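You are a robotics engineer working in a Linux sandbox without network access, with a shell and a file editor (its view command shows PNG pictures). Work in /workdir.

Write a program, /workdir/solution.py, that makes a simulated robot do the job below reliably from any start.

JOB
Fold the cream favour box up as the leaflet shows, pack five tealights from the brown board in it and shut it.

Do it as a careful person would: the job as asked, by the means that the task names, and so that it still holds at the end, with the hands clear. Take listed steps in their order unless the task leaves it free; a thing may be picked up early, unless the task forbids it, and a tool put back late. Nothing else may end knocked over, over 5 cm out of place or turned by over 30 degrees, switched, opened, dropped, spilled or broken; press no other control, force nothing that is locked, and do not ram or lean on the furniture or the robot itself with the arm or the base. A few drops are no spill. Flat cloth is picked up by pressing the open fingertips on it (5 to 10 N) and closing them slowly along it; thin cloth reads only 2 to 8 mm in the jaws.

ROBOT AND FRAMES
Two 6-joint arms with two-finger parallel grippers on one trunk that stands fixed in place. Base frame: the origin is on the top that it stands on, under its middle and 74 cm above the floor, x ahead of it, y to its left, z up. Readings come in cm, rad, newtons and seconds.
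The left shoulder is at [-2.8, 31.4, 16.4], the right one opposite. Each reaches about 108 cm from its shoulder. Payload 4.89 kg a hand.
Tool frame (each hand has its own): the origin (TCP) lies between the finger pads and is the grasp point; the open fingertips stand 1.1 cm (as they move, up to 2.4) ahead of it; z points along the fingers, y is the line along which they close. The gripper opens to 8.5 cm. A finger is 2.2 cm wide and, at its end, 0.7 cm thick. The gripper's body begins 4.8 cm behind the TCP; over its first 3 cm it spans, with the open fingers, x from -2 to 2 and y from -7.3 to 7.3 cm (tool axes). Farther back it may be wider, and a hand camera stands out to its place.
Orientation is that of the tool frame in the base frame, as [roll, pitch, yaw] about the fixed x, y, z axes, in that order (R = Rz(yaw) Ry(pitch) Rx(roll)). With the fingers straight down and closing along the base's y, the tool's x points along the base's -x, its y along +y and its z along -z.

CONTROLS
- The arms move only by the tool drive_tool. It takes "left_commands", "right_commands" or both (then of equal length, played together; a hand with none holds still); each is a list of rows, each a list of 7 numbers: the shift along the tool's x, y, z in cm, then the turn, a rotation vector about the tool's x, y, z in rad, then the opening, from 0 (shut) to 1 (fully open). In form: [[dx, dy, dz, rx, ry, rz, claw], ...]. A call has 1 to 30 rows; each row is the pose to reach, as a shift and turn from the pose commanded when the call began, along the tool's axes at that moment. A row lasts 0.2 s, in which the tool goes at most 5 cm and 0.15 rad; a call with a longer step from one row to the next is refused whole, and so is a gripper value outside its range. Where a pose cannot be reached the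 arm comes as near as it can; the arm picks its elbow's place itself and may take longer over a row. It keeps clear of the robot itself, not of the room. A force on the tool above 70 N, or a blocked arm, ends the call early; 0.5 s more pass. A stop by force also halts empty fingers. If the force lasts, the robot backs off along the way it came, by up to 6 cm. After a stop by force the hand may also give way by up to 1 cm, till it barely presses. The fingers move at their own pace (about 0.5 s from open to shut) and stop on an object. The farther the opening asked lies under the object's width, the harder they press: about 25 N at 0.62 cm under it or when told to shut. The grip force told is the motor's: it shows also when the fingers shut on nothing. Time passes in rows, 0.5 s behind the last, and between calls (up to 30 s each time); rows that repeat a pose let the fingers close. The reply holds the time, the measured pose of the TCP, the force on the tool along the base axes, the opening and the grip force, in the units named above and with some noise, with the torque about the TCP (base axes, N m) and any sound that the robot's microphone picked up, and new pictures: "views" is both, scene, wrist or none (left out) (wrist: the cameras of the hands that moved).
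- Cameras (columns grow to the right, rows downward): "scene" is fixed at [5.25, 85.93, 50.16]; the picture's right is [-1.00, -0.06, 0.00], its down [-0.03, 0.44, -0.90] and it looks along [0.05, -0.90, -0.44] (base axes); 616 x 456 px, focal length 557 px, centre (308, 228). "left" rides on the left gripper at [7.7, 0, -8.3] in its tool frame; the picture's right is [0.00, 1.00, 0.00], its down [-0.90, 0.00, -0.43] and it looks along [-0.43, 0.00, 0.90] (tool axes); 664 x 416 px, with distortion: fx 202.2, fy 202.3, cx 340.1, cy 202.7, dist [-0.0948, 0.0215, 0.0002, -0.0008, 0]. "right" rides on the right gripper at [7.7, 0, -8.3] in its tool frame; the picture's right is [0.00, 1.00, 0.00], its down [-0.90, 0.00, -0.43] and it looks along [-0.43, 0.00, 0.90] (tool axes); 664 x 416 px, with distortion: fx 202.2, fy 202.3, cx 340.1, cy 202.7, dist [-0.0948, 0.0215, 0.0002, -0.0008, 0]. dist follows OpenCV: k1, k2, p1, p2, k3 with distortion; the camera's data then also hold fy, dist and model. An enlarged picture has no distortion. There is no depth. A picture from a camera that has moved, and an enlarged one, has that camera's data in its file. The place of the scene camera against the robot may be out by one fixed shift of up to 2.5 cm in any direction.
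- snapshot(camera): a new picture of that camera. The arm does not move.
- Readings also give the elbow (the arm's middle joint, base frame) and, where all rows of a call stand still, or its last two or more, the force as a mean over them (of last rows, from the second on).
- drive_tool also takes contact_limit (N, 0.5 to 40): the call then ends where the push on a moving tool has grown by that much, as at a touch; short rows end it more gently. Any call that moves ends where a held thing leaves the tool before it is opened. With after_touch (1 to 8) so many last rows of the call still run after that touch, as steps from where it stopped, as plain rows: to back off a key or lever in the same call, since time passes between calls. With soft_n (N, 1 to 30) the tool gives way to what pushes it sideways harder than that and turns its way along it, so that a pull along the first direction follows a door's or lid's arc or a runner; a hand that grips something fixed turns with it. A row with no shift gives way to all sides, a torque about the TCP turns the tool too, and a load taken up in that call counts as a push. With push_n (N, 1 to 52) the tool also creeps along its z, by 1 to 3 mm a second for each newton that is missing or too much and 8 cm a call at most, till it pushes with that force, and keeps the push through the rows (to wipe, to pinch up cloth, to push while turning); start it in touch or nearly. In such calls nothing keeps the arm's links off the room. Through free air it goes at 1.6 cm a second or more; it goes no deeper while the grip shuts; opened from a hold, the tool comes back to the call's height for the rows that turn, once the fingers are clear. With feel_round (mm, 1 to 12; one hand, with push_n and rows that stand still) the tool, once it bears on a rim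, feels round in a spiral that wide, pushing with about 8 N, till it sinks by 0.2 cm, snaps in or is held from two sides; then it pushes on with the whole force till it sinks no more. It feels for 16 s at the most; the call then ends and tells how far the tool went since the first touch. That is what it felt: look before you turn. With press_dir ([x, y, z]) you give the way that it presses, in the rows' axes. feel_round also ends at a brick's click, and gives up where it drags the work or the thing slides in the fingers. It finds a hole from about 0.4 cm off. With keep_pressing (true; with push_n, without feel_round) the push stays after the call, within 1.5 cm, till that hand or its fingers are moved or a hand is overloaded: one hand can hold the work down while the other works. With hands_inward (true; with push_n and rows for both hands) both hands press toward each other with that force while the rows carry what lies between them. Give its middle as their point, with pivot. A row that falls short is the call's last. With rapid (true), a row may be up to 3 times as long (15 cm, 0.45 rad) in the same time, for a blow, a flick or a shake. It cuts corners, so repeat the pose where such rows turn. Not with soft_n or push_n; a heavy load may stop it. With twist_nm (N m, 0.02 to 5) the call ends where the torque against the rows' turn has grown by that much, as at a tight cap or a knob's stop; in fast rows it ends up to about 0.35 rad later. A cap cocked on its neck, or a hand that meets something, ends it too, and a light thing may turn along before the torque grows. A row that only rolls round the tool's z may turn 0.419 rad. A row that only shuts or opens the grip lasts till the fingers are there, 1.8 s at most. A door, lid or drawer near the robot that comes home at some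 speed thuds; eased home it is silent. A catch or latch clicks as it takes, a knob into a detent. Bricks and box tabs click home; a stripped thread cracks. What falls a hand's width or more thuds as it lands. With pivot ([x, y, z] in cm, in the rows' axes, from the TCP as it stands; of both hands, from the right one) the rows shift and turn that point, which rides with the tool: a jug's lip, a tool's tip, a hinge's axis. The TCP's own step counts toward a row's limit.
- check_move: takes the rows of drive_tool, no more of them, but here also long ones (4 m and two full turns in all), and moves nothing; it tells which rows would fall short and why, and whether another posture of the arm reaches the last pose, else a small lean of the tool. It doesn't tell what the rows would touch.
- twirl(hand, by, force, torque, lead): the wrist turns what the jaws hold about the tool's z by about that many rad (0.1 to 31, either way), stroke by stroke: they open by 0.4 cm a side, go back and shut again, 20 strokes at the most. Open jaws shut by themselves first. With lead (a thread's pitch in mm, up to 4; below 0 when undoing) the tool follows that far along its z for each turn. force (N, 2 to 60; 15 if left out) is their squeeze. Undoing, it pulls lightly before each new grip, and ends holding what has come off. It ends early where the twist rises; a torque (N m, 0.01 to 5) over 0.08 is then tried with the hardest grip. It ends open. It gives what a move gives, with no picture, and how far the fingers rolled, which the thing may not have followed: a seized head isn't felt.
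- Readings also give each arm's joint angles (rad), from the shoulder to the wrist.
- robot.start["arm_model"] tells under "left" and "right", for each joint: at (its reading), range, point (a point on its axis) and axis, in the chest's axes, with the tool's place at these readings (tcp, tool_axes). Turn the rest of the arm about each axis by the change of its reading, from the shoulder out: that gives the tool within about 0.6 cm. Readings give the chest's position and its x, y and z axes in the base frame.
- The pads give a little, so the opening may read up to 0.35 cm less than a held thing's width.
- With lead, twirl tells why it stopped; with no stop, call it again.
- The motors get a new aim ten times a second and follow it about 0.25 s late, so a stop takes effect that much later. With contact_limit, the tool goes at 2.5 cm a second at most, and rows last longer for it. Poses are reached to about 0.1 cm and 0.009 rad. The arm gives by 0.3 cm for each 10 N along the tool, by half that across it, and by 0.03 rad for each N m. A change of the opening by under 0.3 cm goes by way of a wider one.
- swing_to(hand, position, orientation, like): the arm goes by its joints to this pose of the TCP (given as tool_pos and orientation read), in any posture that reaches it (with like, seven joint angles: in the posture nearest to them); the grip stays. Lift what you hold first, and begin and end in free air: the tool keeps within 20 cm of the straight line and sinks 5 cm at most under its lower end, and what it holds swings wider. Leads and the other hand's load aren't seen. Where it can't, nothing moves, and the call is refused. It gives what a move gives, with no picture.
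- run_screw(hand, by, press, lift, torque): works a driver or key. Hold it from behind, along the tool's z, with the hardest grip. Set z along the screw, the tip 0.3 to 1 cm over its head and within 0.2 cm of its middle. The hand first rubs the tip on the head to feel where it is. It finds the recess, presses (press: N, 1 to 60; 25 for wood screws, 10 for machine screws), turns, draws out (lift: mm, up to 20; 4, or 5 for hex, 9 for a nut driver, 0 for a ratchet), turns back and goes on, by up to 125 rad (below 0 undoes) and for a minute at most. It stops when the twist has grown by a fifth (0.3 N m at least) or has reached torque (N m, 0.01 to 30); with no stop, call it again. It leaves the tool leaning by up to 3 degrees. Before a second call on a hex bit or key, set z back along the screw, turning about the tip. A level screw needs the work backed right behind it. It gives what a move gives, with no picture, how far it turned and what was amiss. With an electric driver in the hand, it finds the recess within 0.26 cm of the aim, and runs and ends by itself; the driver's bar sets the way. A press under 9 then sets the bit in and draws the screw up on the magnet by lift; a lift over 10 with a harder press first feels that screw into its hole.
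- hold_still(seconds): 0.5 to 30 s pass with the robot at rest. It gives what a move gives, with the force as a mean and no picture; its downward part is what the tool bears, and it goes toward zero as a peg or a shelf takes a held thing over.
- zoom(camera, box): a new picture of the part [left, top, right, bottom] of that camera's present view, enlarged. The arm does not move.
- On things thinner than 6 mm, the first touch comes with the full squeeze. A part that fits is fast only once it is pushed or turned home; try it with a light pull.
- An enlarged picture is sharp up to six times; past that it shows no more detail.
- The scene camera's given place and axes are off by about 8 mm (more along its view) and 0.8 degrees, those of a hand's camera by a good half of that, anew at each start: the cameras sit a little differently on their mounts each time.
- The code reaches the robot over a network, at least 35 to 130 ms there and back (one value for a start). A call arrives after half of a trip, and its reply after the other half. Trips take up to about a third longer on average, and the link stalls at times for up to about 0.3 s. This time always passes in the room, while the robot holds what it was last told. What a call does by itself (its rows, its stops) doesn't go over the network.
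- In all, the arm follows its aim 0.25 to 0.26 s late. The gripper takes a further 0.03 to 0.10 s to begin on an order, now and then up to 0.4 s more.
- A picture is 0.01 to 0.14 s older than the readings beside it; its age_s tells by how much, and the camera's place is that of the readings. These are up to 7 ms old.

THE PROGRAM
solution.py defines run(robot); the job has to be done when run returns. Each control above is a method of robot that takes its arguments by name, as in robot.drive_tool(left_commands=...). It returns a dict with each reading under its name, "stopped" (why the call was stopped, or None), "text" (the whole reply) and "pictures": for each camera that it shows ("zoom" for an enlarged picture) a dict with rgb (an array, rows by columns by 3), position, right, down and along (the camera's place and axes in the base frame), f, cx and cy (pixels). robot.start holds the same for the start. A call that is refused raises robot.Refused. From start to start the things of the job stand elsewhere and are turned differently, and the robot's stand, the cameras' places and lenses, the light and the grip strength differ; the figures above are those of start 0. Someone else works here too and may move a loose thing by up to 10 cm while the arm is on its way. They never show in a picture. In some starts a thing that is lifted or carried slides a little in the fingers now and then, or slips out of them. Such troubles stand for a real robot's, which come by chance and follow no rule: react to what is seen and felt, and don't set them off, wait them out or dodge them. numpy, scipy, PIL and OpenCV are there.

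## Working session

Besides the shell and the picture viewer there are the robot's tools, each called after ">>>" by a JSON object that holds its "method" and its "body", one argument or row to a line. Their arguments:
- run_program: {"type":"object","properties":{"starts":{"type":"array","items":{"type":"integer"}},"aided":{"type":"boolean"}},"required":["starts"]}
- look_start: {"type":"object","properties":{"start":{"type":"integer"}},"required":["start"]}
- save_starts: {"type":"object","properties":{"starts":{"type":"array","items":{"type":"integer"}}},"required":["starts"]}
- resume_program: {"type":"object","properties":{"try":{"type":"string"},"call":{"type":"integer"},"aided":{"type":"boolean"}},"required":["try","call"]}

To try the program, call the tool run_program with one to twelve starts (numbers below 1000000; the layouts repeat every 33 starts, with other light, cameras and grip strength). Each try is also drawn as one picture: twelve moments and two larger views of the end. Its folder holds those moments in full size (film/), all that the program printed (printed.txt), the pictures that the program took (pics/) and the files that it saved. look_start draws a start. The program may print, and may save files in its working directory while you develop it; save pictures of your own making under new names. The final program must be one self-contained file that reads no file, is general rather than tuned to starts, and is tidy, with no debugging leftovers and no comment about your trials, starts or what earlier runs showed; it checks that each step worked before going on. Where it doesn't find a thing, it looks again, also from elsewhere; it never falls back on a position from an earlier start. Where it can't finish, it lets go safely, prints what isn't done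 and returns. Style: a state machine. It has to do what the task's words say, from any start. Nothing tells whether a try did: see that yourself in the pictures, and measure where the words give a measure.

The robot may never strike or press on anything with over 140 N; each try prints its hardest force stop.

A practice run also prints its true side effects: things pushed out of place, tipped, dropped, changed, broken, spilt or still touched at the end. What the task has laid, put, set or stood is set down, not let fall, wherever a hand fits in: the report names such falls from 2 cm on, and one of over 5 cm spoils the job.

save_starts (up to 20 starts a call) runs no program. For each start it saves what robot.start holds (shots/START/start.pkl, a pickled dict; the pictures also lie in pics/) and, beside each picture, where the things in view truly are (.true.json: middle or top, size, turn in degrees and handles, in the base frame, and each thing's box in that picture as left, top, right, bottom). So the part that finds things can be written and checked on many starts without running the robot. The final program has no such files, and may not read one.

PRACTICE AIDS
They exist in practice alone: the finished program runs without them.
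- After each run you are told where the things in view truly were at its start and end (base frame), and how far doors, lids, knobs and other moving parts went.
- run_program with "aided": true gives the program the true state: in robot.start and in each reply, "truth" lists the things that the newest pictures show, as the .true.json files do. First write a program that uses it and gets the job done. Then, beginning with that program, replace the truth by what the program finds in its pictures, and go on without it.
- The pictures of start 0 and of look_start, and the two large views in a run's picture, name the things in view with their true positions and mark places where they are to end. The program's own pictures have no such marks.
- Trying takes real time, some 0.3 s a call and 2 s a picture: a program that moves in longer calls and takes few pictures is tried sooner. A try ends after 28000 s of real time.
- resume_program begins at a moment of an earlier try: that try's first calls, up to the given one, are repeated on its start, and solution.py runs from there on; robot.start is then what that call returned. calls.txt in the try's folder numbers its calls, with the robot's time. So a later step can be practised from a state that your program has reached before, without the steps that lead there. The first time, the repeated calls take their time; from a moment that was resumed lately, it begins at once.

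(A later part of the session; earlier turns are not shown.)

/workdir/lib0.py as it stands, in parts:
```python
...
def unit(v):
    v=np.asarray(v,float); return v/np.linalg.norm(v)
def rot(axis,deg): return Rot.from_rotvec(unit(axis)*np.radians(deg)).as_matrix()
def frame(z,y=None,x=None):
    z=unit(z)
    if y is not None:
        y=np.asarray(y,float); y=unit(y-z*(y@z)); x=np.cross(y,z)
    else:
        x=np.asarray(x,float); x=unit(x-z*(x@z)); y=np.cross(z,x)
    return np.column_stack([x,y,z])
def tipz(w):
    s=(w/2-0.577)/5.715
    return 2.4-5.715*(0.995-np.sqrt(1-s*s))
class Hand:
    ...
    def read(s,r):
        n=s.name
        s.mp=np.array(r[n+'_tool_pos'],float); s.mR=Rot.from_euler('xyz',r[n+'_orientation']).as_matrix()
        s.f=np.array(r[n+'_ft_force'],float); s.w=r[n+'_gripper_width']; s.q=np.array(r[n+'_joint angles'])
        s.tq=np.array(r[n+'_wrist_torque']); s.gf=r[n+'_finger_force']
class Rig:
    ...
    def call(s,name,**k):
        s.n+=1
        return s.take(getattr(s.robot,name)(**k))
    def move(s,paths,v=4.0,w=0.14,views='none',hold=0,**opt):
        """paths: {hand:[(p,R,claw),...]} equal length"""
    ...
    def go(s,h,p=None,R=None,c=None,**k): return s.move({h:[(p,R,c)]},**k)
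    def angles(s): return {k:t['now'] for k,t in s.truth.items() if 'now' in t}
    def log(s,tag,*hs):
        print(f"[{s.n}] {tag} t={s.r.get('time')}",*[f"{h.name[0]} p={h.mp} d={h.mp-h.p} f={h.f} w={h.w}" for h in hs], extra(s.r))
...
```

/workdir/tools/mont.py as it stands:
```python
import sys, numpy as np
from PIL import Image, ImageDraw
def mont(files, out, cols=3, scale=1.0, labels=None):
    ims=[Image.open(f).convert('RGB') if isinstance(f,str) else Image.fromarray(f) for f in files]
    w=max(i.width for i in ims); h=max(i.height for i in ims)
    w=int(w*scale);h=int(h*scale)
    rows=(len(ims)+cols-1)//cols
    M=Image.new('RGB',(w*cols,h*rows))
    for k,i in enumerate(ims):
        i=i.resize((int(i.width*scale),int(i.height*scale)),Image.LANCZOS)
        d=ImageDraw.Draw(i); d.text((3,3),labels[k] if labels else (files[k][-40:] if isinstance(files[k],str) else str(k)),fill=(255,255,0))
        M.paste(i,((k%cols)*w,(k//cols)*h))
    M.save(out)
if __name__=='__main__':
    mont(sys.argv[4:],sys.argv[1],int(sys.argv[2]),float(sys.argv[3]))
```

View /workdir/tmp/m1.png

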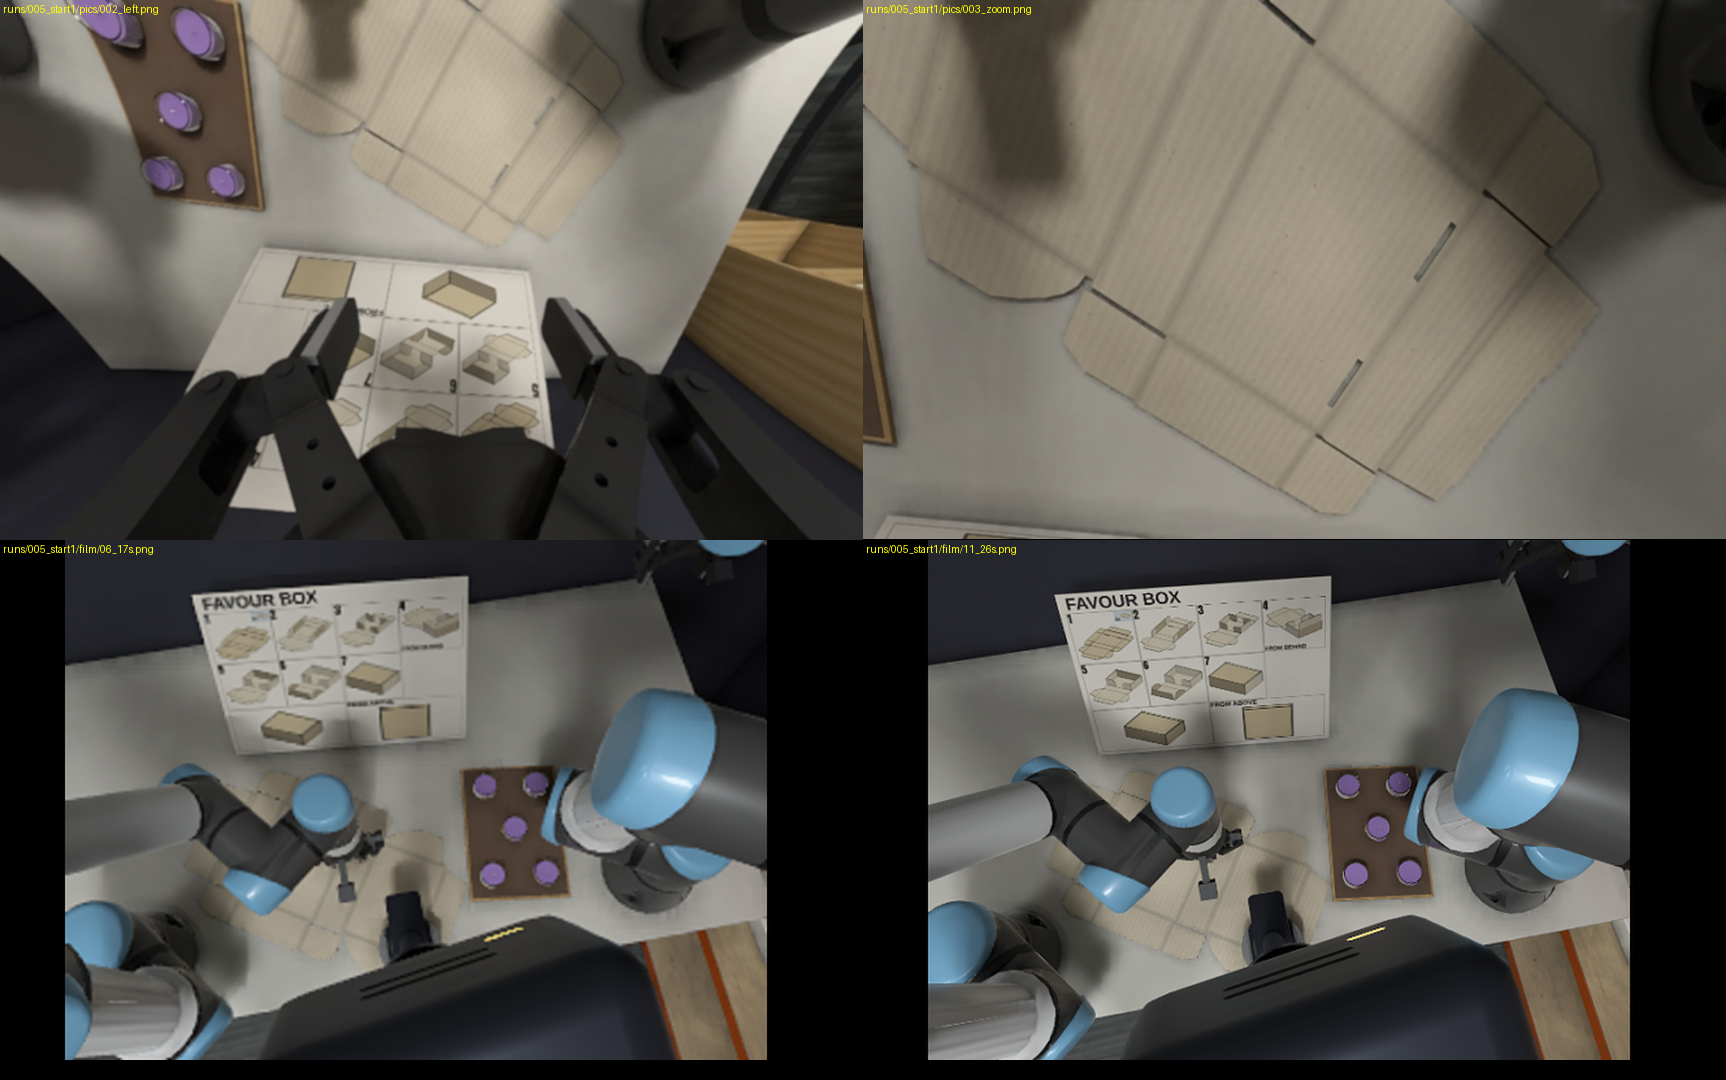

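```bash
cd /workdir; python3 tools/mont.py tmp/m1.png 2 1.0 runs/011_start1/pics/00{5_right,6_right,5_scene,7_zoom}.png
```

```text
(no output)
```

View /workdir/tmp/m1.png

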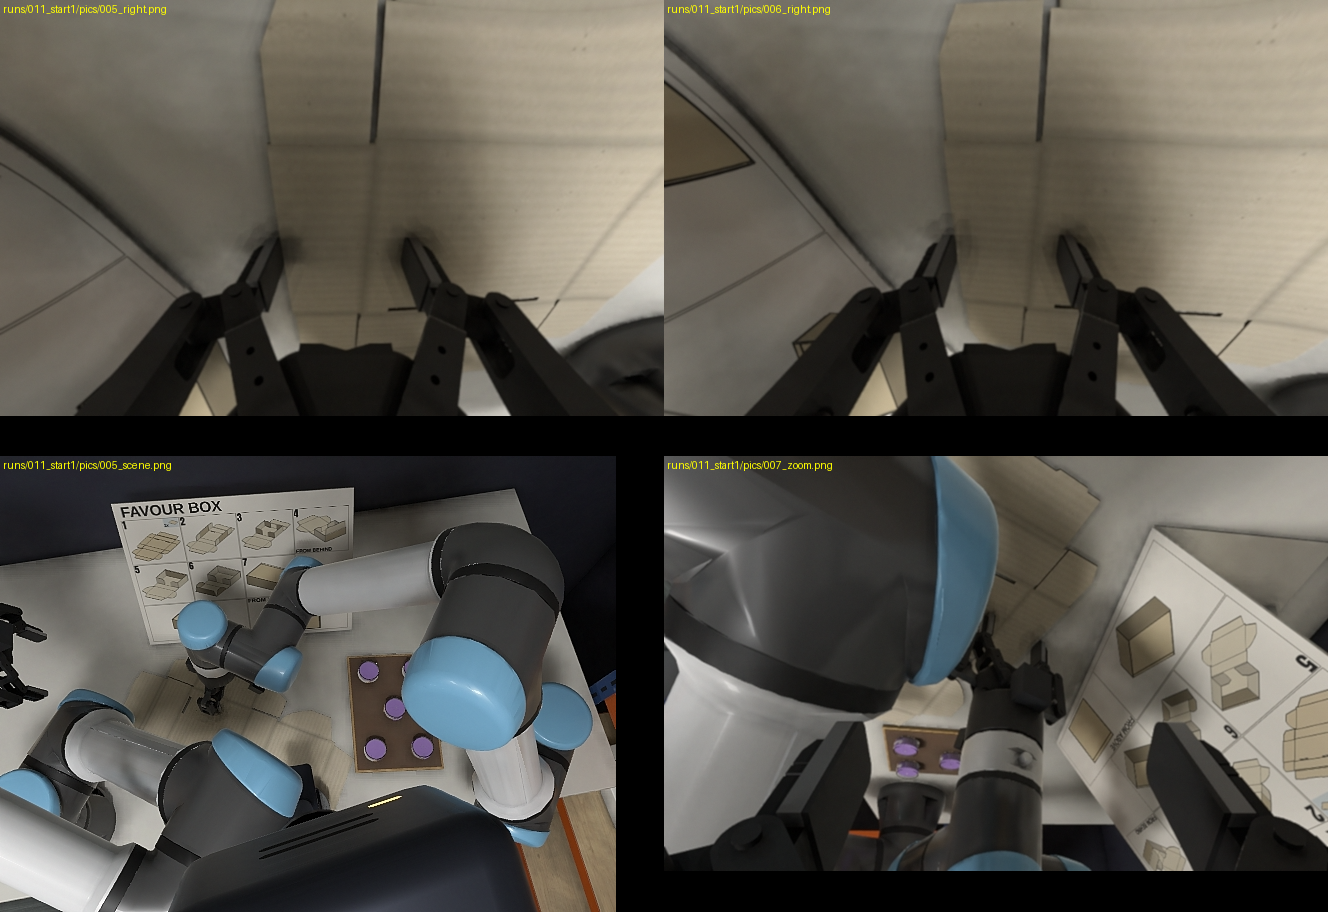

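```bash
cd /workdir; cat > e4.py <<'E'
def run(robot):
    g=Rig(robot); L,Rt=g.L,g.Rt
    c=np.array([18.1,16.4,0]); B=rot(Z,149)
    W=lambda x,y,z=0: c+B@np.array([x,y,z])
    ex,ey=B[:,0],B[:,1]
    def AB(A,Bp,press=0,w=None):
        a=W(-8.66+A[0],0,A[1]); bb=W(-8.66+Bp[0],0,Bp[1]); w0=min(8.5,np.linalg.norm(bb-a)-0.65)
        y=unit(bb-a); R=frame(np.cross(np.cross(y,-Z),y),y=y)
        w=w0 if w is None else w
        return (a-R@[0,-w0/2,tipz(w)]-press*Z,R,w/8.5)
    def ang():
        return g.angles().get('left side'), g.truth['box']['centre'],g.truth['box']['yaw']
    pr=0.55
    P=[AB((-5.8,0.0),(3.35,0.25),pr)]*2+[AB((-5.3,0.0),(3.2,0.25),pr)]*2+[AB((-5.2,0.0),(2.7,0.25),pr)]*2
    g.move({Rt:P},v=5,hold=2,views='wrist'); g.log('pre',Rt); print(ang(),Rt.gf,Rt.tq)
    P=[];w=Rt.claw*8.5
    for th in np.arange(0,61,3):
        t=np.radians(th); A=(-5.25*np.cos(t),5.25*np.sin(t)); Bp=(2.7-th/60*0.7,0.25)
        w0=AB(A,Bp)[2]*8.5
        if w>w0-0.1: w-=0.33
        P.append(AB(A,Bp,pr,w))
    print([round(float(w*8.5),2) for p,R,w in P])
    g.move({Rt:P},v=5,hold=2,views='both'); g.log('lift',Rt); print(ang(),Rt.gf,Rt.tq)
    g.go(Rt,Rt.p+0.5*Z,None,1,v=5,hold=3,views='both'); print('rel',ang())
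E
cat lib0.py e4.py > solution.py; python3 -m py_compile solution.py; cat runs/011_start1/calls.txt
```

```text
1 4.0 s drive_tool
2 6.5 s drive_tool
3 8.3 s drive_tool
4 10.3 s drive_tool
5 11.7 s drive_tool
6 11.8 s zoom
7 13.1 s drive_tool
```

>>> {"method": "resume_program", "body": {
  "try": "runs/011_start1",
  "call": 3,
  "aided": true
}}

```text
start 1: the program ran to its end; ended at 14 s after 3 calls; force stops 0; side effects: none; picture: runs/012_start1/film.png
truly, at the start (base frame, cm): cream favour box middle [18.1, 16.4, 0.2], turned 149.0 degrees; tealight middle [8.1, -24.6, 1.9], turned -115.0 degrees; cream favour box inside top [18.0, 16.3, 0.3], turned 149.0 degrees; tealight middle [24.0, -26.8, 1.9], turned -64.0 degrees; tealight middle [16.7, -21.2, 1.9], turned -98.0 degrees; tealight middle [9.3, -15.7, 1.9], turned -132.0 degrees; tealight middle [25.2, -17.9, 1.9], turned -81.0 degrees; box leaflet middle [47.1, 3.3, 13.3], turned -95.0 degrees; cream favour box left side middle [27.8, 10.5, 0.2], turned to -0.0 degrees (shut 90.0, open 0.0); cream favour box left front ear middle [32.6, 18.4, 0.2], turned to -0.0 degrees (shut 90.0, open 0.0); cream favour box left back ear middle [22.9, 2.7, 0.2], turned to 0.0 degrees (shut 90.0, open 0.0); cream favour box left lid wing middle [17.2, -4.6, 0.2], turned to 0.0 degrees (shut 90.0, open 0.0); cream favour box front wall middle [23.0, 24.4, 0.2], turned to -0.0 degrees (shut 90.0, open 0.0); cream favour box wall top middle [24.5, 26.9, 0.2], turned to -0.0 degrees (shut 90.0, open 0.0)
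truly, at the end (base frame, cm): cream favour box middle [18.1, 16.5, 0.2], turned 149.0 degrees; tealight middle [8.1, -24.6, 1.9], turned -115.0 degrees; cream favour box inside top [18.0, 16.4, 0.3], turned 149.0 degrees; tealight middle [24.0, -26.8, 1.9], turned -64.0 degrees; tealight middle [16.7, -21.2, 1.9], turned -98.0 degrees; tealight middle [9.3, -15.7, 1.9], turned -132.0 degrees; tealight middle [25.2, -17.9, 1.9], turned -81.0 degrees; cream favour box left side middle [27.7, 10.7, 0.2], turned to 0.1 degrees (shut 90.0, open 0.0); cream favour box left front ear middle [32.5, 18.6, 0.2], turned to 0.0 degrees (shut 90.0, open 0.0); cream favour box left back ear middle [22.9, 2.8, 0.2], turned to 0.1 degrees (shut 90.0, open 0.0); cream favour box front wall middle [22.9, 24.5, 0.2], turned to -0.0 degrees (shut 90.0, open 0.0); cream favour box back wall middle [13.2, 8.6, 0.2], turned to 0.0 degrees (shut 90.0, open 0.0); cream favour box wall top middle [24.5, 27.1, 0.2], turned to -0.0 degrees (shut 90.0, open 0.0); cream favour box inner wall middle [26.0, 29.6, 0.2], turned to -0.0 degrees (shut 90.0, open 0.0); cream favour box left lid wing middle [17.2, -4.5, 0.2], turned to 0.0 degrees (shut 90.0, open 0.0); cream favour box lid middle [8.7, 1.0, 0.2], turned to -0.0 degrees (shut 90.0, open 0.0)
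truly, parts that move: cream favour box left side turns from 90 (shut) to 0 (open) degrees: -0 at the start, -0 to 0.1 on the way, 0.1 at the end; cream favour box left front ear turns from 90 (shut) to 0 (open) degrees: -0 at the start, -0 to -0 on the way, 0 at the end; cream favour box left back ear turns from 90 (shut) to 0 (open) degrees: 0 at the start, 0 to 0.1 on the way, 0.1 at the end; cream favour box left lid wing turns from 90 (shut) to 0 (open) degrees: 0 at the start, 0 to 0 on the way, 0 at the end; cream favour box front wall turns from 90 (shut) to 0 (open) degrees: -0 at the start, -0 to -0 on the way, -0 at the end; cream favour box wall top turns from 90 (shut) to 0 (open) degrees: -0 at the start, -0 to -0 on the way, -0 at the end; cream favour box inner wall turns from 90 (shut) to 0 (open) degrees: -0 at the start, -0 to -0 on the way, -0 at the end; cream favour box right front ear turns from 90 (shut) to 0 (open) degrees: -0 at the start, -0 to -0 on the way, -0 at the end
[1] pre t=10.4 r p=[26.96 11.2   1.63] d=[0.05 0.1  0.52] f=[-1.6 -1.5 12.6] w=7.38 
(0.0, [18.2, 16.5, 0.2], 149.0) 6.4 [-0.13  0.   -0.08]
[6.92, 6.92, 6.92, 6.92, 6.92, 6.92, 6.59, 6.59, 6.59, 6.59, 6.26, 6.26, 6.26, 6.26, 5.93, 5.93, 5.93, 5.6, 5.6, 5.6, 5.27]
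  stopped: stopped in row 8 (right hand): the held thing left the tool; the comma
[2] lift t=12.5 r p=[26.62 11.47  2.5 ] d=[0. 0. 0.] f=[0.4 0.8 1.7] w=6.53 
(0.1, [18.1, 16.5, 0.2], 149.0) 0.0 [ 0.04  0.02 -0.02]
rel (0.1, [18.1, 16.5, 0.2], 149.0)
```

```bash
cd /workdir; python3 - <<'E'
s=open('e4.py').read()
s=s[:s.index("    pr=0.55")]
s+='''
    pr=0.55
    P=[AB((-5.8,0.03),(3.35,0.2),pr)]*2+[AB((-5.3,0.03),(3.2,0.2),pr)]*2+[AB((-4.9,0.03),(2.7,0.2),pr)]*2
    g.move({Rt:P},v=5,hold=2,views='wrist'); g.log('pre',Rt); print(ang(),Rt.gf,Rt.tq)
    bx=[235,205,325,275] if Rt.R[:,1]@ex>0 else [355,205,445,275]
    g.call('zoom',camera='right',box=bx)
    w=Rt.claw*8.5
    for th in (2,5,10):
        t=np.radians(th); A=(-4.9*np.cos(t),5.25*np.sin(t)); Bp=(2.7,0.2)
        g.move({Rt:[AB(A,Bp,pr,w)]},v=5,hold=2,views='wrist'); g.log('lift',Rt); print(ang(),Rt.gf,Rt.tq)
        g.call('zoom',camera='right',box=bx)
'''
open('e4.py','w').write(s)
E
cat lib0.py e4.py > solution.py; python3 -m py_compile solution.py
```

```text
(no output)
```

>>> {"method": "resume_program", "body": {
  "try": "runs/011_start1",
  "call": 3,
  "aided": true
}}

```text
start 1: the program ran to its end; ended at 14 s after 8 calls; force stops 0; side effects: favour is still touched; favour left side is still touched; picture: runs/013_start1/film.png
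truly, at the start (base frame, cm): cream favour box middle [18.1, 16.4, 0.2], turned 149.0 degrees; tealight middle [8.1, -24.6, 1.9], turned -115.0 degrees; cream favour box inside top [18.0, 16.3, 0.3], turned 149.0 degrees; tealight middle [24.0, -26.8, 1.9], turned -64.0 degrees; tealight middle [16.7, -21.2, 1.9], turned -98.0 degrees; tealight middle [9.3, -15.7, 1.9], turned -132.0 degrees; tealight middle [25.2, -17.9, 1.9], turned -81.0 degrees; box leaflet middle [47.1, 3.3, 13.3], turned -95.0 degrees; cream favour box left side middle [27.8, 10.5, 0.2], turned to -0.0 degrees (shut 90.0, open 0.0); cream favour box left front ear middle [32.6, 18.4, 0.2], turned to -0.0 degrees (shut 90.0, open 0.0); cream favour box left back ear middle [22.9, 2.7, 0.2], turned to 0.0 degrees (shut 90.0, open 0.0); cream favour box left lid wing middle [17.2, -4.6, 0.2], turned to 0.0 degrees (shut 90.0, open 0.0); cream favour box front wall middle [23.0, 24.4, 0.2], turned to -0.0 degrees (shut 90.0, open 0.0); cream favour box wall top middle [24.5, 26.9, 0.2], turned to -0.0 degrees (shut 90.0, open 0.0)
truly, at the end (base frame, cm): cream favour box middle [18.0, 16.6, 0.2], turned 149.0 degrees; tealight middle [8.1, -24.6, 1.9], turned -115.0 degrees; cream favour box inside top [17.9, 16.5, 0.3], turned 149.0 degrees; tealight middle [24.0, -26.8, 1.9], turned -64.0 degrees; tealight middle [16.7, -21.2, 1.9], turned -98.0 degrees; tealight middle [9.3, -15.7, 1.9], turned -132.0 degrees; tealight middle [25.2, -17.9, 1.9], turned -81.0 degrees; cream favour box left side middle [27.7, 10.8, 0.6], turned to 8.9 degrees (shut 90.0, open 0.0); cream favour box left front ear middle [32.4, 18.7, 0.6], turned to -0.0 degrees (shut 90.0, open 0.0); cream favour box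 left back ear middle [22.9, 2.9, 0.6], turned to 0.2 degrees (shut 90.0, open 0.0); cream favour box front wall middle [22.8, 24.6, 0.2], turned to 0.1 degrees (shut 90.0, open 0.0); cream favour box back wall middle [13.2, 8.6, 0.2], turned to 0.1 degrees (shut 90.0, open 0.0); cream favour box wall top middle [24.4, 27.2, 0.2], turned to -0.0 degrees (shut 90.0, open 0.0); cream favour box inner wall middle [25.9, 29.7, 0.2], turned to -0.0 degrees (shut 90.0, open 0.0); cream favour box left lid wing middle [17.2, -4.4, 0.2], turned to 0.0 degrees (shut 90.0, open 0.0); cream favour box lid middle [8.6, 1.1, 0.2], turned to -0.1 degrees (shut 90.0, open 0.0)
truly, parts that move: cream favour box left side turns from 90 (shut) to 0 (open) degrees: -0 at the start, -0 to 8.9 on the way, 8.9 at the end; cream favour box left front ear turns from 90 (shut) to 0 (open) degrees: -0 at the start, -0 to -0 on the way, -0 at the end; cream favour box left back ear turns from 90 (shut) to 0 (open) degrees: 0 at the start, 0 to 0.2 on the way, 0.2 at the end; cream favour box left lid wing turns from 90 (shut) to 0 (open) degrees: 0 at the start, 0 to 0 on the way, 0 at the end; cream favour box front wall turns from 90 (shut) to 0 (open) degrees: -0 at the start, -0 to 0.2 on the way, 0.1 at the end; cream favour box wall top turns from 90 (shut) to 0 (open) degrees: -0 at the start, -0 to -0 on the way, -0 at the end; cream favour box inner wall turns from 90 (shut) to 0 (open) degrees: -0 at the start, -0 to -0 on the way, -0 at the end; cream favour box right front ear turns from 90 (shut) to 0 (open) degrees: -0 at the start, -0 to -0 on the way, -0 at the end
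[1] pre t=10.4 r p=[26.92 11.27  1.68] d=[0.14 0.08 0.48] f=[ 4.  -1.9  9. ] w=7.22 
(0.3, [18.1, 16.6, 0.2], 149.0) 10.3 [ 0.16  0.26 -0.02]
[3] lift t=11.7 r p=[26.88 11.28  1.75] d=[0.13 0.08 0.47] f=[ 2.2 -1.7 10.5] w=7.22 
(1.6, [18.1, 16.6, 0.2], 149.0) 10.5 [0.13 0.39 0.02]
[5] lift t=13.0 r p=[26.85 11.33  1.91] d=[0.16 0.09 0.48] f=[ 2.7 -1.5 10.5] w=7.19 
(4.7, [18.1, 16.6, 0.2], 149.0) 8.6 [0.13 0.33 0.  ]
[7] lift t=14.2 r p=[26.72 11.39  2.11] d=[0.14 0.08 0.44] f=[ 2.3 -0.7 11.1] w=7.16 
(8.9, [18.0, 16.6, 0.2], 149.0) 7.7 [0.19 0.37 0.  ]
```

```bash
cd /workdir; python3 tools/mont.py tmp/m1.png 2 0.8 runs/013_start1/pics/*zoom.png
```

```text
(no output)
```

View /workdir/tmp/m1.png

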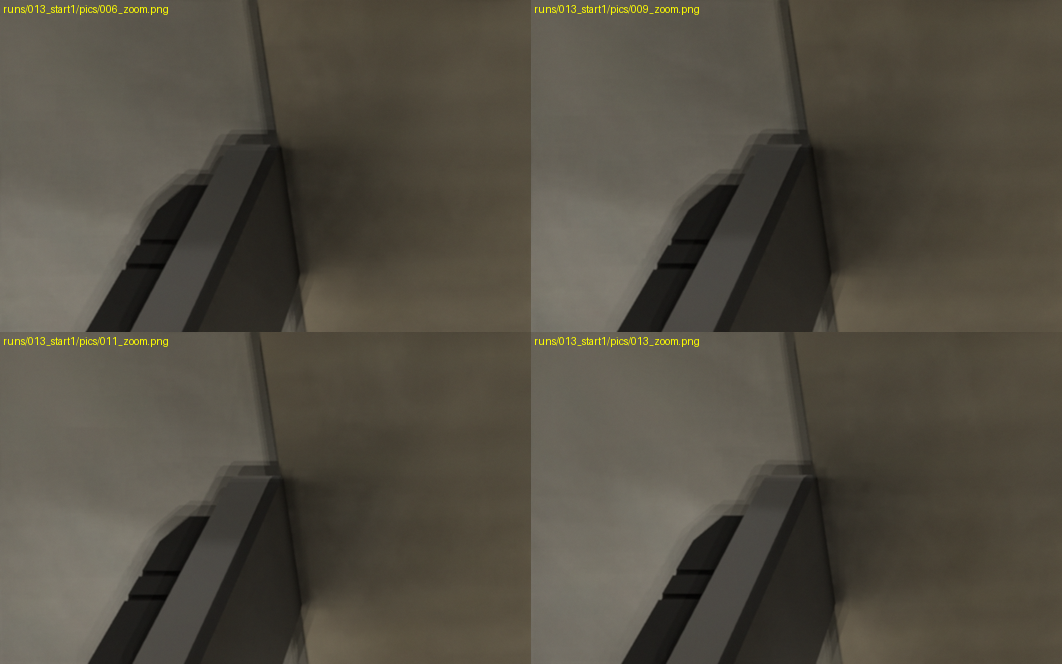

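```bash
cd /workdir; python3 - <<'E'
s=open('e4.py').read()
s=s[:s.index("    pr=0.55")]
s+='''
    pr=0.55
    P=[AB((-5.8,0.03),(3.35,0.2),pr)]*2+[AB((-5.3,0.03),(3.2,0.2),pr)]*2+[AB((-4.8,0.03),(2.9,0.2),pr)]*2
    w=P[-1][2]*8.5
    for th in np.arange(0,61,3):
        t=np.radians(th); sh=0.15+0.2*th/60; A=(sh-4.95*np.cos(t),5.0*np.sin(t)); Bp=(2.9-th/60*0.3,0.2)
        w0=AB(A,Bp)[2]*8.5
        if w>w0+0.1: w-=0.33
        P.append(AB(A,Bp,pr,w))
    print([round(float(w*8.5),2) for p,R,w in P])
    g.move({Rt:P},v=5,hold=2,views='wrist'); g.log('lift',Rt); print(ang(),Rt.gf,Rt.tq)
    P=[AB(A,Bp,0.1,7.0),AB((-5.8,0.3),(2.6,0.3),0.3)]
    g.move({Rt:P},v=1,hold=1,views='wrist'); print('rel',ang())
    P=[AB((-4.4+k*0.6,0.3),(2.6-k*0.3,0.3),0.3) for k in range(0,7)]
    g.move({Rt:P},v=2,hold=1,views='wrist');  g.log('close',Rt); print('close',ang())
    cc=g.truth['left side']['pivot']; x0=(np.array(cc)-c)@ex; print('crease',x0)
    def pin(th,claw,r=2.0):
        R=rot(ey,th-90)@frame(-Z,y=ex); return (W(x0,0,0.15)-R[:,2]*(r+2.4),R,claw)
    g.move({Rt:[pin(85,0.15,1.0),pin(90,0,1.0)]},hold=2,views='wrist');  g.log('pinch',Rt); print('pinch',ang())
    for th in (90,105,120):
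        g.move({Rt:[pin(90,0,1.0)]*3+[pin(t,0,1.0) for t in np.arange(90,th+1,5)]},hold=2,views='wrist'); g.log('bend',Rt); print('bend',th,ang(),Rt.tq)
        g.move({Rt:[pin(th-10,0.35,1.5)]},hold=2,views='wrist');  print('  rel',ang())
    g.call('hold_still',seconds=20); g.call('snapshot',camera='right'); print('later',ang())
'''
open('e4.py','w').write(s)
E
cat lib0.py e4.py > solution.py; python3 -m py_compile solution.py
```

```text
(no output)
```

>>> {"method": "resume_program", "body": {
  "try": "runs/011_start1",
  "call": 3,
  "aided": true
}}

```text
start 1: the program ran to its end; ended at 51 s after 12 calls; force stops 0; side effects: none; picture: runs/014_start1/film.png
truly, at the start (base frame, cm): cream favour box middle [18.1, 16.4, 0.2], turned 149.0 degrees; tealight middle [8.1, -24.6, 1.9], turned -115.0 degrees; cream favour box inside top [18.0, 16.3, 0.3], turned 149.0 degrees; tealight middle [24.0, -26.8, 1.9], turned -64.0 degrees; tealight middle [16.7, -21.2, 1.9], turned -98.0 degrees; tealight middle [9.3, -15.7, 1.9], turned -132.0 degrees; tealight middle [25.2, -17.9, 1.9], turned -81.0 degrees; box leaflet middle [47.1, 3.3, 13.3], turned -95.0 degrees; cream favour box left side middle [27.8, 10.5, 0.2], turned to -0.0 degrees (shut 90.0, open 0.0); cream favour box left front ear middle [32.6, 18.4, 0.2], turned to -0.0 degrees (shut 90.0, open 0.0); cream favour box left back ear middle [22.9, 2.7, 0.2], turned to 0.0 degrees (shut 90.0, open 0.0); cream favour box left lid wing middle [17.2, -4.6, 0.2], turned to 0.0 degrees (shut 90.0, open 0.0); cream favour box front wall middle [23.0, 24.4, 0.2], turned to -0.0 degrees (shut 90.0, open 0.0); cream favour box wall top middle [24.5, 26.9, 0.2], turned to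 -0.0 degrees (shut 90.0, open 0.0)
truly, at the end (base frame, cm): cream favour box middle [18.7, 16.3, 0.2], turned 148.0 degrees; tealight middle [8.1, -24.6, 1.9], turned -115.0 degrees; cream favour box inside top [18.6, 16.1, 0.3], turned 148.0 degrees; tealight middle [24.0, -26.8, 1.9], turned -64.0 degrees; tealight middle [16.7, -21.2, 1.9], turned -98.0 degrees; tealight middle [9.3, -15.7, 1.9], turned -132.0 degrees; tealight middle [25.2, -17.9, 1.9], turned -81.0 degrees; cream favour box left side middle [28.3, 10.3, 0.2], turned to 0.0 degrees (shut 90.0, open 0.0); cream favour box left back ear middle [23.5, 2.5, 0.2], turned to 0.4 degrees (shut 90.0, open 0.0); cream favour box left front ear middle [33.1, 18.2, 0.2], turned to 0.3 degrees (shut 90.0, open 0.0); cream favour box back wall middle [13.8, 8.3, 0.2], turned to 0.0 degrees (shut 90.0, open 0.0); cream favour box front wall middle [23.5, 24.2, 0.2], turned to 0.1 degrees (shut 90.0, open 0.0); cream favour box wall top middle [25.1, 26.8, 0.2], turned to -0.0 degrees (shut 90.0, open 0.0); cream favour box inner wall middle [26.7, 29.3, 0.2], turned to 0.0 degrees (shut 90.0, open 0.0); cream favour box left lid wing middle [17.7, -4.8, 0.2], turned to 0.2 degrees (shut 90.0, open 0.0); cream favour box right side middle [9.0, 22.2, 0.2], turned to 0.1 degrees (shut 90.0, open 0.0)
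truly, parts that move: cream favour box left side turns from 90 (shut) to 0 (open) degrees: -0 at the start, -0 to 0.1 on the way, 0 at the end; cream favour box left front ear turns from 90 (shut) to 0 (open) degrees: -0 at the start, -0 to 0.3 on the way, 0.3 at the end; cream favour box left back ear turns from 90 (shut) to 0 (open) degrees: 0 at the start, 0 to 0.4 on the way, 0.4 at the end; cream favour box left lid wing turns from 90 (shut) to 0 (open) degrees: 0 at the start, 0 to 0.2 on the way, 0.2 at the end; cream favour box front wall turns from 90 (shut) to 0 (open) degrees: -0 at the start, -0 to 0.3 on the way, 0.1 at the end; cream favour box wall top turns from 90 (shut) to 0 (open) degrees: -0 at the start, -0 to -0 on the way, -0 at the end; cream favour box inner wall turns from 90 (shut) to 0 (open) degrees: -0 at the start, -0 to -0 on the way, 0 at the end; cream favour box right front ear turns from 90 (shut) to 0 (open) degrees: -0 at the start, -0 to -0 on the way, -0 at the end
[8.5, 8.5, 7.85, 7.85, 7.05, 7.05, 7.05, 7.05, 7.05, 6.72, 6.72, 6.72, 6.72, 6.72, 6.72, 6.39, 6.39, 6.39, 6.39, 6.06, 6.06, 6.06, 6.06, 5.73, 5.73, 5.73, 5.4]
[1] lift t=13.1 r p=[25.53 12.    2.96] d=[ 1.14 -0.62 -0.49] f=[-0.5  0.9  3.6] w=6.19 right hand out of reach, approached as far as the arm can: row 21 (row 21: the arm would meet the other arm; short by 0.3 cm and 0.07 rad)
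(0.1, [18.0, 16.6, 0.2], 149.0) 1.4 [ 0.07  0.07 -0.02]
rel (-0.0, [17.8, 16.6, 0.2], 149.0)
[3] close t=18.0 r p=[26.56 11.48  2.32] d=[ 0.76 -0.29 -0.11] f=[-6.7  5.  23.9] w=1.32 
close (0.1, [18.1, 16.4, 0.2], 149.0)
crease -8.746426092361084
  short right [25.6  11.9   3.55] [26.7  11.28  2.64] 
[4] pinch t=19.3 r p=[26.7  11.28  2.64] d=[0. 0. 0.] f=[-1.3 -0.2  4.1] w=0.0 
pinch (0.0, [18.7, 16.3, 0.2], 148.0)
[5] bend t=21.5 r p=[25.64 11.84  3.55] d=[ 0.04 -0.06  0.  ] f=[-0.7 -0.1  0.2] w=0.0 
bend 90 (0.0, [18.7, 16.3, 0.2], 148.0) [0.02 0.   0.01]
  rel (0.0, [18.7, 16.3, 0.2], 148.0)
[7] bend t=25.5 r p=[24.87 12.22  3.38] d=[ 0.03 -0.13 -0.05] f=[0.3 0.6 0.7] w=0.0 
bend 105 (0.0, [18.7, 16.3, 0.2], 148.0) [0.04 0.01 0.04]
  rel (0.0, [18.7, 16.3, 0.2], 148.0)
[9] bend t=29.3 r p=[24.6  12.47  3.22] d=[ 0.46 -0.3   0.13] f=[-0.5  0.1  0.6] w=0.0 right hand out of reach, approached as far as the arm can: row 9 (row 9: the arm would meet the other arm; short by 0.2 cm and 0.07 rad)
bend 120 (0.0, [18.7, 16.3, 0.2], 148.0) [-0.01  0.01  0.02]
  rel (0.0, [18.7, 16.3, 0.2], 148.0)
later (0.0, [18.7, 16.3, 0.2], 148.0)
```

```bash
cd /workdir; cat runs/013_start1/calls.txt | head -5; python3 - <<'E'
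s=open('e4.py').read()
s=s[:s.index("    pr=0.55")]
s+='''
    pr=0.55
    Rt.p,Rt.R,Rt.claw=AB((-4.9,0.03),(2.7,0.2),pr)
    w=Rt.claw*8.5
    def st(th,w,sh=0):
        t=np.radians(th); return AB((sh-4.9*np.cos(t),5.25*np.sin(t)),(2.7,0.2),pr,w)
    g.move({Rt:[st(t,w) for t in (3,6,9)]},v=5,views='wrist'); g.log('lift',Rt); print(ang(),Rt.gf,Rt.tq)
    w-=0.35
    g.move({Rt:[st(9,w)]},v=5,views='wrist'); g.log('step',Rt); print(ang(),Rt.gf,Rt.tq)
    g.move({Rt:[st(t,w) for t in (12,15,18)]},v=5,views='wrist'); g.log('lift',Rt); print(ang(),Rt.gf,Rt.tq)
    w-=0.35
    g.move({Rt:[st(t,w) for t in (21,24,27,30)]},v=5,views='wrist'); g.log('lift+step',Rt); print(ang(),Rt.gf,Rt.tq)
    w-=0.35
    g.move({Rt:[st(t,w) for t in (33,36,39,42)]},v=5,views='wrist'); g.log('lift+step',Rt); print(ang(),Rt.gf,Rt.tq)
    g.go(Rt,Rt.p+0.5*Z,None,1,v=5,hold=3,views='wrist'); print('rel',ang())
'''
open('e4.py','w').write(s)
E
cat lib0.py e4.py > solution.py; python3 -m py_compile solution.py
```

```text
1 4.0 s drive_tool
2 6.5 s drive_tool
3 8.3 s drive_tool
4 10.4 s drive_tool
5 10.5 s zoom
```

>>> {"method": "resume_program", "body": {
  "try": "runs/013_start1",
  "call": 4,
  "aided": true
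}}

```text
start 1: the program ran to its end; ended at 18 s after 6 calls; force stops 0; side effects: none; picture: runs/015_start1/film.png
truly, at the start (base frame, cm): cream favour box middle [18.1, 16.4, 0.2], turned 149.0 degrees; tealight middle [8.1, -24.6, 1.9], turned -115.0 degrees; cream favour box inside top [18.0, 16.3, 0.3], turned 149.0 degrees; tealight middle [24.0, -26.8, 1.9], turned -64.0 degrees; tealight middle [16.7, -21.2, 1.9], turned -98.0 degrees; tealight middle [9.3, -15.7, 1.9], turned -132.0 degrees; tealight middle [25.2, -17.9, 1.9], turned -81.0 degrees; box leaflet middle [47.1, 3.3, 13.3], turned -95.0 degrees; cream favour box left side middle [27.8, 10.5, 0.2], turned to -0.0 degrees (shut 90.0, open 0.0); cream favour box left front ear middle [32.6, 18.4, 0.2], turned to -0.0 degrees (shut 90.0, open 0.0); cream favour box left back ear middle [22.9, 2.7, 0.2], turned to 0.0 degrees (shut 90.0, open 0.0); cream favour box left lid wing middle [17.2, -4.6, 0.2], turned to 0.0 degrees (shut 90.0, open 0.0); cream favour box front wall middle [23.0, 24.4, 0.2], turned to -0.0 degrees (shut 90.0, open 0.0); cream favour box wall top middle [24.5, 26.9, 0.2], turned to -0.0 degrees (shut 90.0, open 0.0)
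truly, at the end (base frame, cm): cream favour box middle [18.3, 16.5, 0.2], turned 148.0 degrees; cream favour box inside top [18.2, 16.3, 0.3], turned 148.0 degrees; tealight middle [24.0, -26.8, 1.9], turned -64.0 degrees; tealight middle [16.7, -21.2, 1.9], turned -98.0 degrees; tealight middle [9.3, -15.7, 1.9], turned -132.0 degrees; tealight middle [25.2, -17.9, 1.9], turned -81.0 degrees; cream favour box left side middle [27.9, 10.5, 0.2], turned to 0.2 degrees (shut 90.0, open 0.0); cream favour box left back ear middle [23.0, 2.7, 0.2], turned to 0.2 degrees (shut 90.0, open 0.0); cream favour box left front ear middle [32.7, 18.4, 0.2], turned to 0.0 degrees (shut 90.0, open 0.0); cream favour box back wall middle [13.4, 8.5, 0.2], turned to 0.0 degrees (shut 90.0, open 0.0); cream favour box front wall middle [23.2, 24.4, 0.2], turned to 0.0 degrees (shut 90.0, open 0.0); cream favour box wall top middle [24.7, 27.0, 0.2], turned to -0.0 degrees (shut 90.0, open 0.0); cream favour box inner wall middle [26.3, 29.5, 0.2], turned to -0.0 degrees (shut 90.0, open 0.0); cream favour box left lid wing middle [17.3, -4.6, 0.2], turned to 0.0 degrees (shut 90.0, open 0.0); cream favour box right side middle [8.6, 22.4, 0.2], turned to 0.1 degrees (shut 90.0, open 0.0); cream favour box lid middle [8.8, 1.0, 0.2], turned to 0.0 degrees (shut 90.0, open 0.0)
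truly, parts that move: cream favour box left side turns from 90 (shut) to 0 (open) degrees: -0 at the start, -0 to 8.1 on the way, 0.2 at the end; cream favour box left front ear turns from 90 (shut) to 0 (open) degrees: -0 at the start, -0 to -0 on the way, 0 at the end; cream favour box left back ear turns from 90 (shut) to 0 (open) degrees: 0 at the start, 0 to 0.2 on the way, 0.2 at the end; cream favour box left lid wing turns from 90 (shut) to 0 (open) degrees: 0 at the start, 0 to 0 on the way, 0 at the end; cream favour box front wall turns from 90 (shut) to 0 (open) degrees: -0 at the start, -0 to 0.2 on the way, 0 at the end; cream favour box wall top turns from 90 (shut) to 0 (open) degrees: -0 at the start, -0 to -0 on the way, -0 at the end; cream favour box inner wall turns from 90 (shut) to 0 (open) degrees: -0 at the start, -0 to -0 on the way, -0 at the end; cream favour box right front ear turns from 90 (shut) to 0 (open) degrees: -0 at the start, -0 to -0 on the way, -0 at the end
[1] lift t=11.6 r p=[26.72 11.43  2.09] d=[0.12 0.14 0.47] f=[ 2.1 -2.1  9.2] w=7.12 
(8.0, [18.0, 16.7, 0.2], 149.0) 6.8 [ 0.19  0.39 -0.02]
[2] step t=12.9 r p=[26.71 11.44  2.17] d=[0.11 0.14 0.45] f=[ 3.6 -1.8 10.8] w=6.85 
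(7.3, [17.8, 16.7, 0.2], 149.0) 7.0 [0.21 0.31 0.04]
  stopped: stopped in row 3 (right hand): the held thing left the tool; the comma
[3] lift t=14.2 r p=[26.39 11.61  2.42] d=[0. 0. 0.] f=[0.1 0.1 0.3] w=7.93 
(0.0, [17.7, 16.8, 0.2], 149.0) 0.1 [-0.01  0.01 -0.04]
[4] lift+step t=15.7 r p=[25.88 11.82  3.01] d=[-0.05  0.13  0.31] f=[-1.3  1.   5.6] w=6.41 
(0.2, [18.3, 16.5, 0.2], 148.0) 1.4 [ 0.15  0.1  -0.01]
[5] lift+step t=17.1 r p=[25.56 11.93  3.1 ] d=[ 0.15 -0.08 -0.05] f=[0.2 0.2 1.9] w=6.0 right hand out of reach, approached as far as the arm can: row 4 (row 4: the arm would meet the other arm; short by 0.3 cm and 0.07 rad)
(0.2, [18.4, 16.4, 0.2], 148.0) 0.2 [ 0.07  0.06 -0.01]
rel (0.2, [18.3, 16.5, 0.2], 148.0)
```

```bash
cd /workdir; python3 - <<'E'
s=open('e4.py').read()
s=s[:s.index("    pr=0.55")]
s+='''
    g.move({L:[(L.p+[0,0,10],None,1),([45,50,40],None,1)],Rt:[(Rt.p+[0,0,10],None,1),(W(-10,0,35)+[0,-15,0],frame(-Z,y=ex),1)]})
    p0=AB((-5.8,0.08),(3.35,0.3))
    g.move({Rt:[(p0[0]+15*Z,p0[1],1),(p0[0]+0.3*Z,p0[1],1)]})
    pr=1.0
    P=[AB((-5.7,0.1),(3.45,0.2),0.3)]*2+[AB((-5.2,0.1),(3.2,0.2),0.5)]*2+[AB((-5.2,0.1),(3.2,0.2),pr)]*2+[AB((-4.7,0.1),(2.7,0.2),pr)]*2
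    g.move({Rt:P},v=5,hold=2,views='wrist'); g.log('pre',Rt); print(ang(),Rt.gf,Rt.tq)
    w=Rt.claw*8.5
    def st(th,w,sh=0):
        t=np.radians(th); return AB((sh-4.7*np.cos(t),0.1+5.25*np.sin(t)),(2.7,0.2),pr,w)
    g.move({Rt:[st(t,w) for t in (3,6,9)]},v=5,views='wrist'); g.log('lift',Rt); print(ang(),Rt.gf,Rt.tq)
    g.move({Rt:[st(t,w) for t in (12,15,18)]},v=5,views='wrist'); g.log('lift',Rt); print(ang(),Rt.gf,Rt.tq)
    for t0 in (18,30,42):
        w-=0.35
        g.move({Rt:[st(t0+t,w) for t in (3,6,9,12)]},v=5,views='wrist'); g.log('lift+step',Rt); print(ang(),Rt.gf,Rt.tq)
    g.go(Rt,Rt.p+1.5*Z,None,1,v=5,hold=3,views='wrist'); print('rel',ang())
'''
open('e4.py','w').write(s)
E
cat lib0.py e4.py > solution.py; python3 -m py_compile solution.py
```

```text
(no output)
```

>>> {"method": "run_program", "body": {
  "starts": [1],
  "aided": true
}}

```text
start 1: the program ran to its end; ended at 16 s after 9 calls; force stops 0; side effects: none; picture: runs/016_start1/film.png
truly, at the start (base frame, cm): cream favour box middle [18.1, 16.4, 0.2], turned 149.0 degrees; tealight middle [8.1, -24.6, 1.9], turned -115.0 degrees; cream favour box inside top [18.0, 16.3, 0.3], turned 149.0 degrees; tealight middle [24.0, -26.8, 1.9], turned -64.0 degrees; tealight middle [16.7, -21.2, 1.9], turned -98.0 degrees; tealight middle [9.3, -15.7, 1.9], turned -132.0 degrees; tealight middle [25.2, -17.9, 1.9], turned -81.0 degrees; box leaflet middle [47.1, 3.3, 13.3], turned -95.0 degrees; cream favour box left side middle [27.8, 10.5, 0.2], turned to -0.0 degrees (shut 90.0, open 0.0); cream favour box left front ear middle [32.6, 18.4, 0.2], turned to -0.0 degrees (shut 90.0, open 0.0); cream favour box left back ear middle [22.9, 2.7, 0.2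], turned to 0.0 degrees (shut 90.0, open 0.0); cream favour box left lid wing middle [17.2, -4.6, 0.2], turned to 0.0 degrees (shut 90.0, open 0.0); cream favour box front wall middle [23.0, 24.4, 0.2], turned to -0.0 degrees (shut 90.0, open 0.0); cream favour box wall top middle [24.5, 26.9, 0.2], turned to -0.0 degrees (shut 90.0, open 0.0)
truly, at the end (base frame, cm): cream favour box middle [17.5, 16.8, 0.2], turned 149.0 degrees; cream favour box inside top [17.4, 16.7, 0.3], turned 149.0 degrees; tealight middle [24.0, -26.8, 1.9], turned -64.0 degrees; tealight middle [16.7, -21.2, 1.9], turned -98.0 degrees; tealight middle [9.3, -15.7, 1.9], turned -132.0 degrees; tealight middle [25.2, -17.9, 1.9], turned -81.0 degrees; cream favour box left side middle [27.1, 11.0, 0.6], turned to 9.0 degrees (shut 90.0, open 0.0); cream favour box left front ear middle [31.9, 18.9, 0.6], turned to 0.0 degrees (shut 90.0, open 0.0); cream favour box left back ear middle [22.3, 3.1, 0.6], turned to 0.1 degrees (shut 90.0, open 0.0); cream favour box front wall middle [22.3, 24.8, 0.2], turned to 0.1 degrees (shut 90.0, open 0.0); cream favour box back wall middle [12.6, 8.8, 0.2], turned to 0.0 degrees (shut 90.0, open 0.0); cream favour box wall top middle [23.9, 27.3, 0.2], turned to -0.0 degrees (shut 90.0, open 0.0); cream favour box inner wall middle [25.4, 29.9, 0.2], turned to -0.0 degrees (shut 90.0, open 0.0); cream favour box left lid wing middle [16.6, -4.2, 0.2], turned to 0.2 degrees (shut 90.0, open 0.0); cream favour box lid middle [8.1, 1.3, 0.2], turned to -0.0 degrees (shut 90.0, open 0.0); cream favour box right side middle [7.8, 22.7, 0.2], turned to 0.2 degrees (shut 90.0, open 0.0)
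truly, parts that move: cream favour box left side turns from 90 (shut) to 0 (open) degrees: -0 at the start, -0 to 28.5 on the way, 9 at the end; cream favour box left front ear turns from 90 (shut) to 0 (open) degrees: -0 at the start, -0 to -0 on the way, 0 at the end; cream favour box left back ear turns from 90 (shut) to 0 (open) degrees: 0 at the start, 0 to 0.1 on the way, 0.1 at the end; cream favour box left lid wing turns from 90 (shut) to 0 (open) degrees: 0 at the start, 0 to 0.2 on the way, 0.2 at the end; cream favour box front wall turns from 90 (shut) to 0 (open) degrees: -0 at the start, -0 to 0.3 on the way, 0.1 at the end; cream favour box wall top turns from 90 (shut) to 0 (open) degrees: -0 at the start, -0 to -0 on the way, -0 at the end; cream favour box back wall turns from 90 (shut) to 0 (open) degrees: -0 at the start, -0 to 0.1 on the way, 0 at the end; cream favour box lid turns from 90 (shut) to 0 (open) degrees: -0 at the start, -0.1 to -0 on the way, -0 at the end
[3] pre t=9.1 r p=[26.84 11.26  1.68] d=[0.16 0.01 0.84] f=[ 3.  -8.4 20.3] w=7.28 
(0.3, [18.0, 16.5, 0.2], 149.0) 21.9 [ 0.28  0.66 -0.03]
[4] lift t=10.3 r p=[26.69 11.41  2.1 ] d=[0.2  0.05 0.82] f=[ 4.2 -4.3 17.6] w=7.17 
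(8.7, [18.0, 16.6, 0.2], 149.0) 14.0 [ 0.24  0.6  -0.02]
[5] lift t=11.5 r p=[26.37 11.6   2.42] d=[0.12 0.1  0.73] f=[ 4.3 -5.6 18.2] w=7.25 
(17.6, [17.9, 16.6, 0.2], 149.0) 15.8 [0.22 0.57 0.04]
[6] lift+step t=12.9 r p=[26.04 11.84  2.97] d=[0.21 0.09 0.72] f=[ 6.1 -3.7 18.4] w=6.79 
(28.5, [17.8, 16.7, 0.2], 149.0) 13.1 [0.17 0.29 0.02]
  stopped: stopped in row 3 (right hand): the held thing left the tool; the comma
[7] lift+step t=13.9 r p=[25.65 11.94  2.65] d=[0. 0. 0.] f=[ 1.5 -2.   3.7] w=6.04 
(9.0, [17.5, 16.8, 0.1], 149.0) 0.0 [0.02 0.04 0.02]
[8] lift+step t=14.9 r p=[25.34 12.07  2.77] d=[ 0.58 -0.33 -0.26] f=[-0.7  1.1  2.8] w=5.98 right hand out of reach, approached as far as the arm can: row 2 (row 2: the arm would meet the other arm; short by 0.2 cm and 0.07 rad)
(9.0, [17.5, 16.8, 0.2], 149.0) 0.9 [ 0.03  0.08 -0.01]
rel (9.0, [17.5, 16.8, 0.2], 149.0)
```

```bash
cd /workdir; cat > e3.py <<'E'
def run(robot):
    g=Rig(robot); L,Rt=g.L,g.Rt
    c=np.array([18.1,16.4,0]); B=rot(Z,149)
    W=lambda x,y,z=0: c+B@np.array([x,y,z])
    ex,ey=B[:,0],B[:,1]
    RR=frame(-Z,y=ex)
    def fp(x,z,lean=0):
        R=rot(ey,-lean)@RR
        return (W(x,0,z)-R@[0,0.65,2.4],R,None)
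    def arc(th,r): 
        t=np.radians(th); return fp(-8.66-r*np.cos(t),r*np.sin(t),np.interp(th,[10,40,130],[0,20,30]))
    def st(): 
        print('   ',g.angles().get('left side'),g.truth['box']['centre'],(B.T@Rt.f)[[0,2]])
    g.go(L,hold=3,push_n=25,keep_pressing=True)
    g.move({Rt:[arc(t,4.9) for t in (0,0,0,3,6,10,15,20,25,30,35,40)]},v=0.6,views='wrist'); g.log('lift',Rt,L); st()
    g.move({Rt:[arc(t,r) for t,r in ((45,4.8),(50,4.6),(55,4.4),(60,4.2))]},v=0.6,views='wrist'); g.log('lift',Rt,L); st()
    for th in (90,110,130,150,170):
        g.move({Rt:[arc(t,4.2) for t in np.arange(60,th+1,10)]},v=1,hold=2,views='wrist'); g.log(f'arc {th}',Rt); st()
        g.move({Rt:[arc(t,4.2) for t in np.arange(th-10,39,-10)]},v=1,hold=2,views='wrist'); print('  released');st()
    g.call('hold_still',seconds=20); g.call('snapshot',camera='right'); st()
E
cat lib0.py e3.py > solution.py; python3 -m py_compile solution.py
```

```text
(no output)
```

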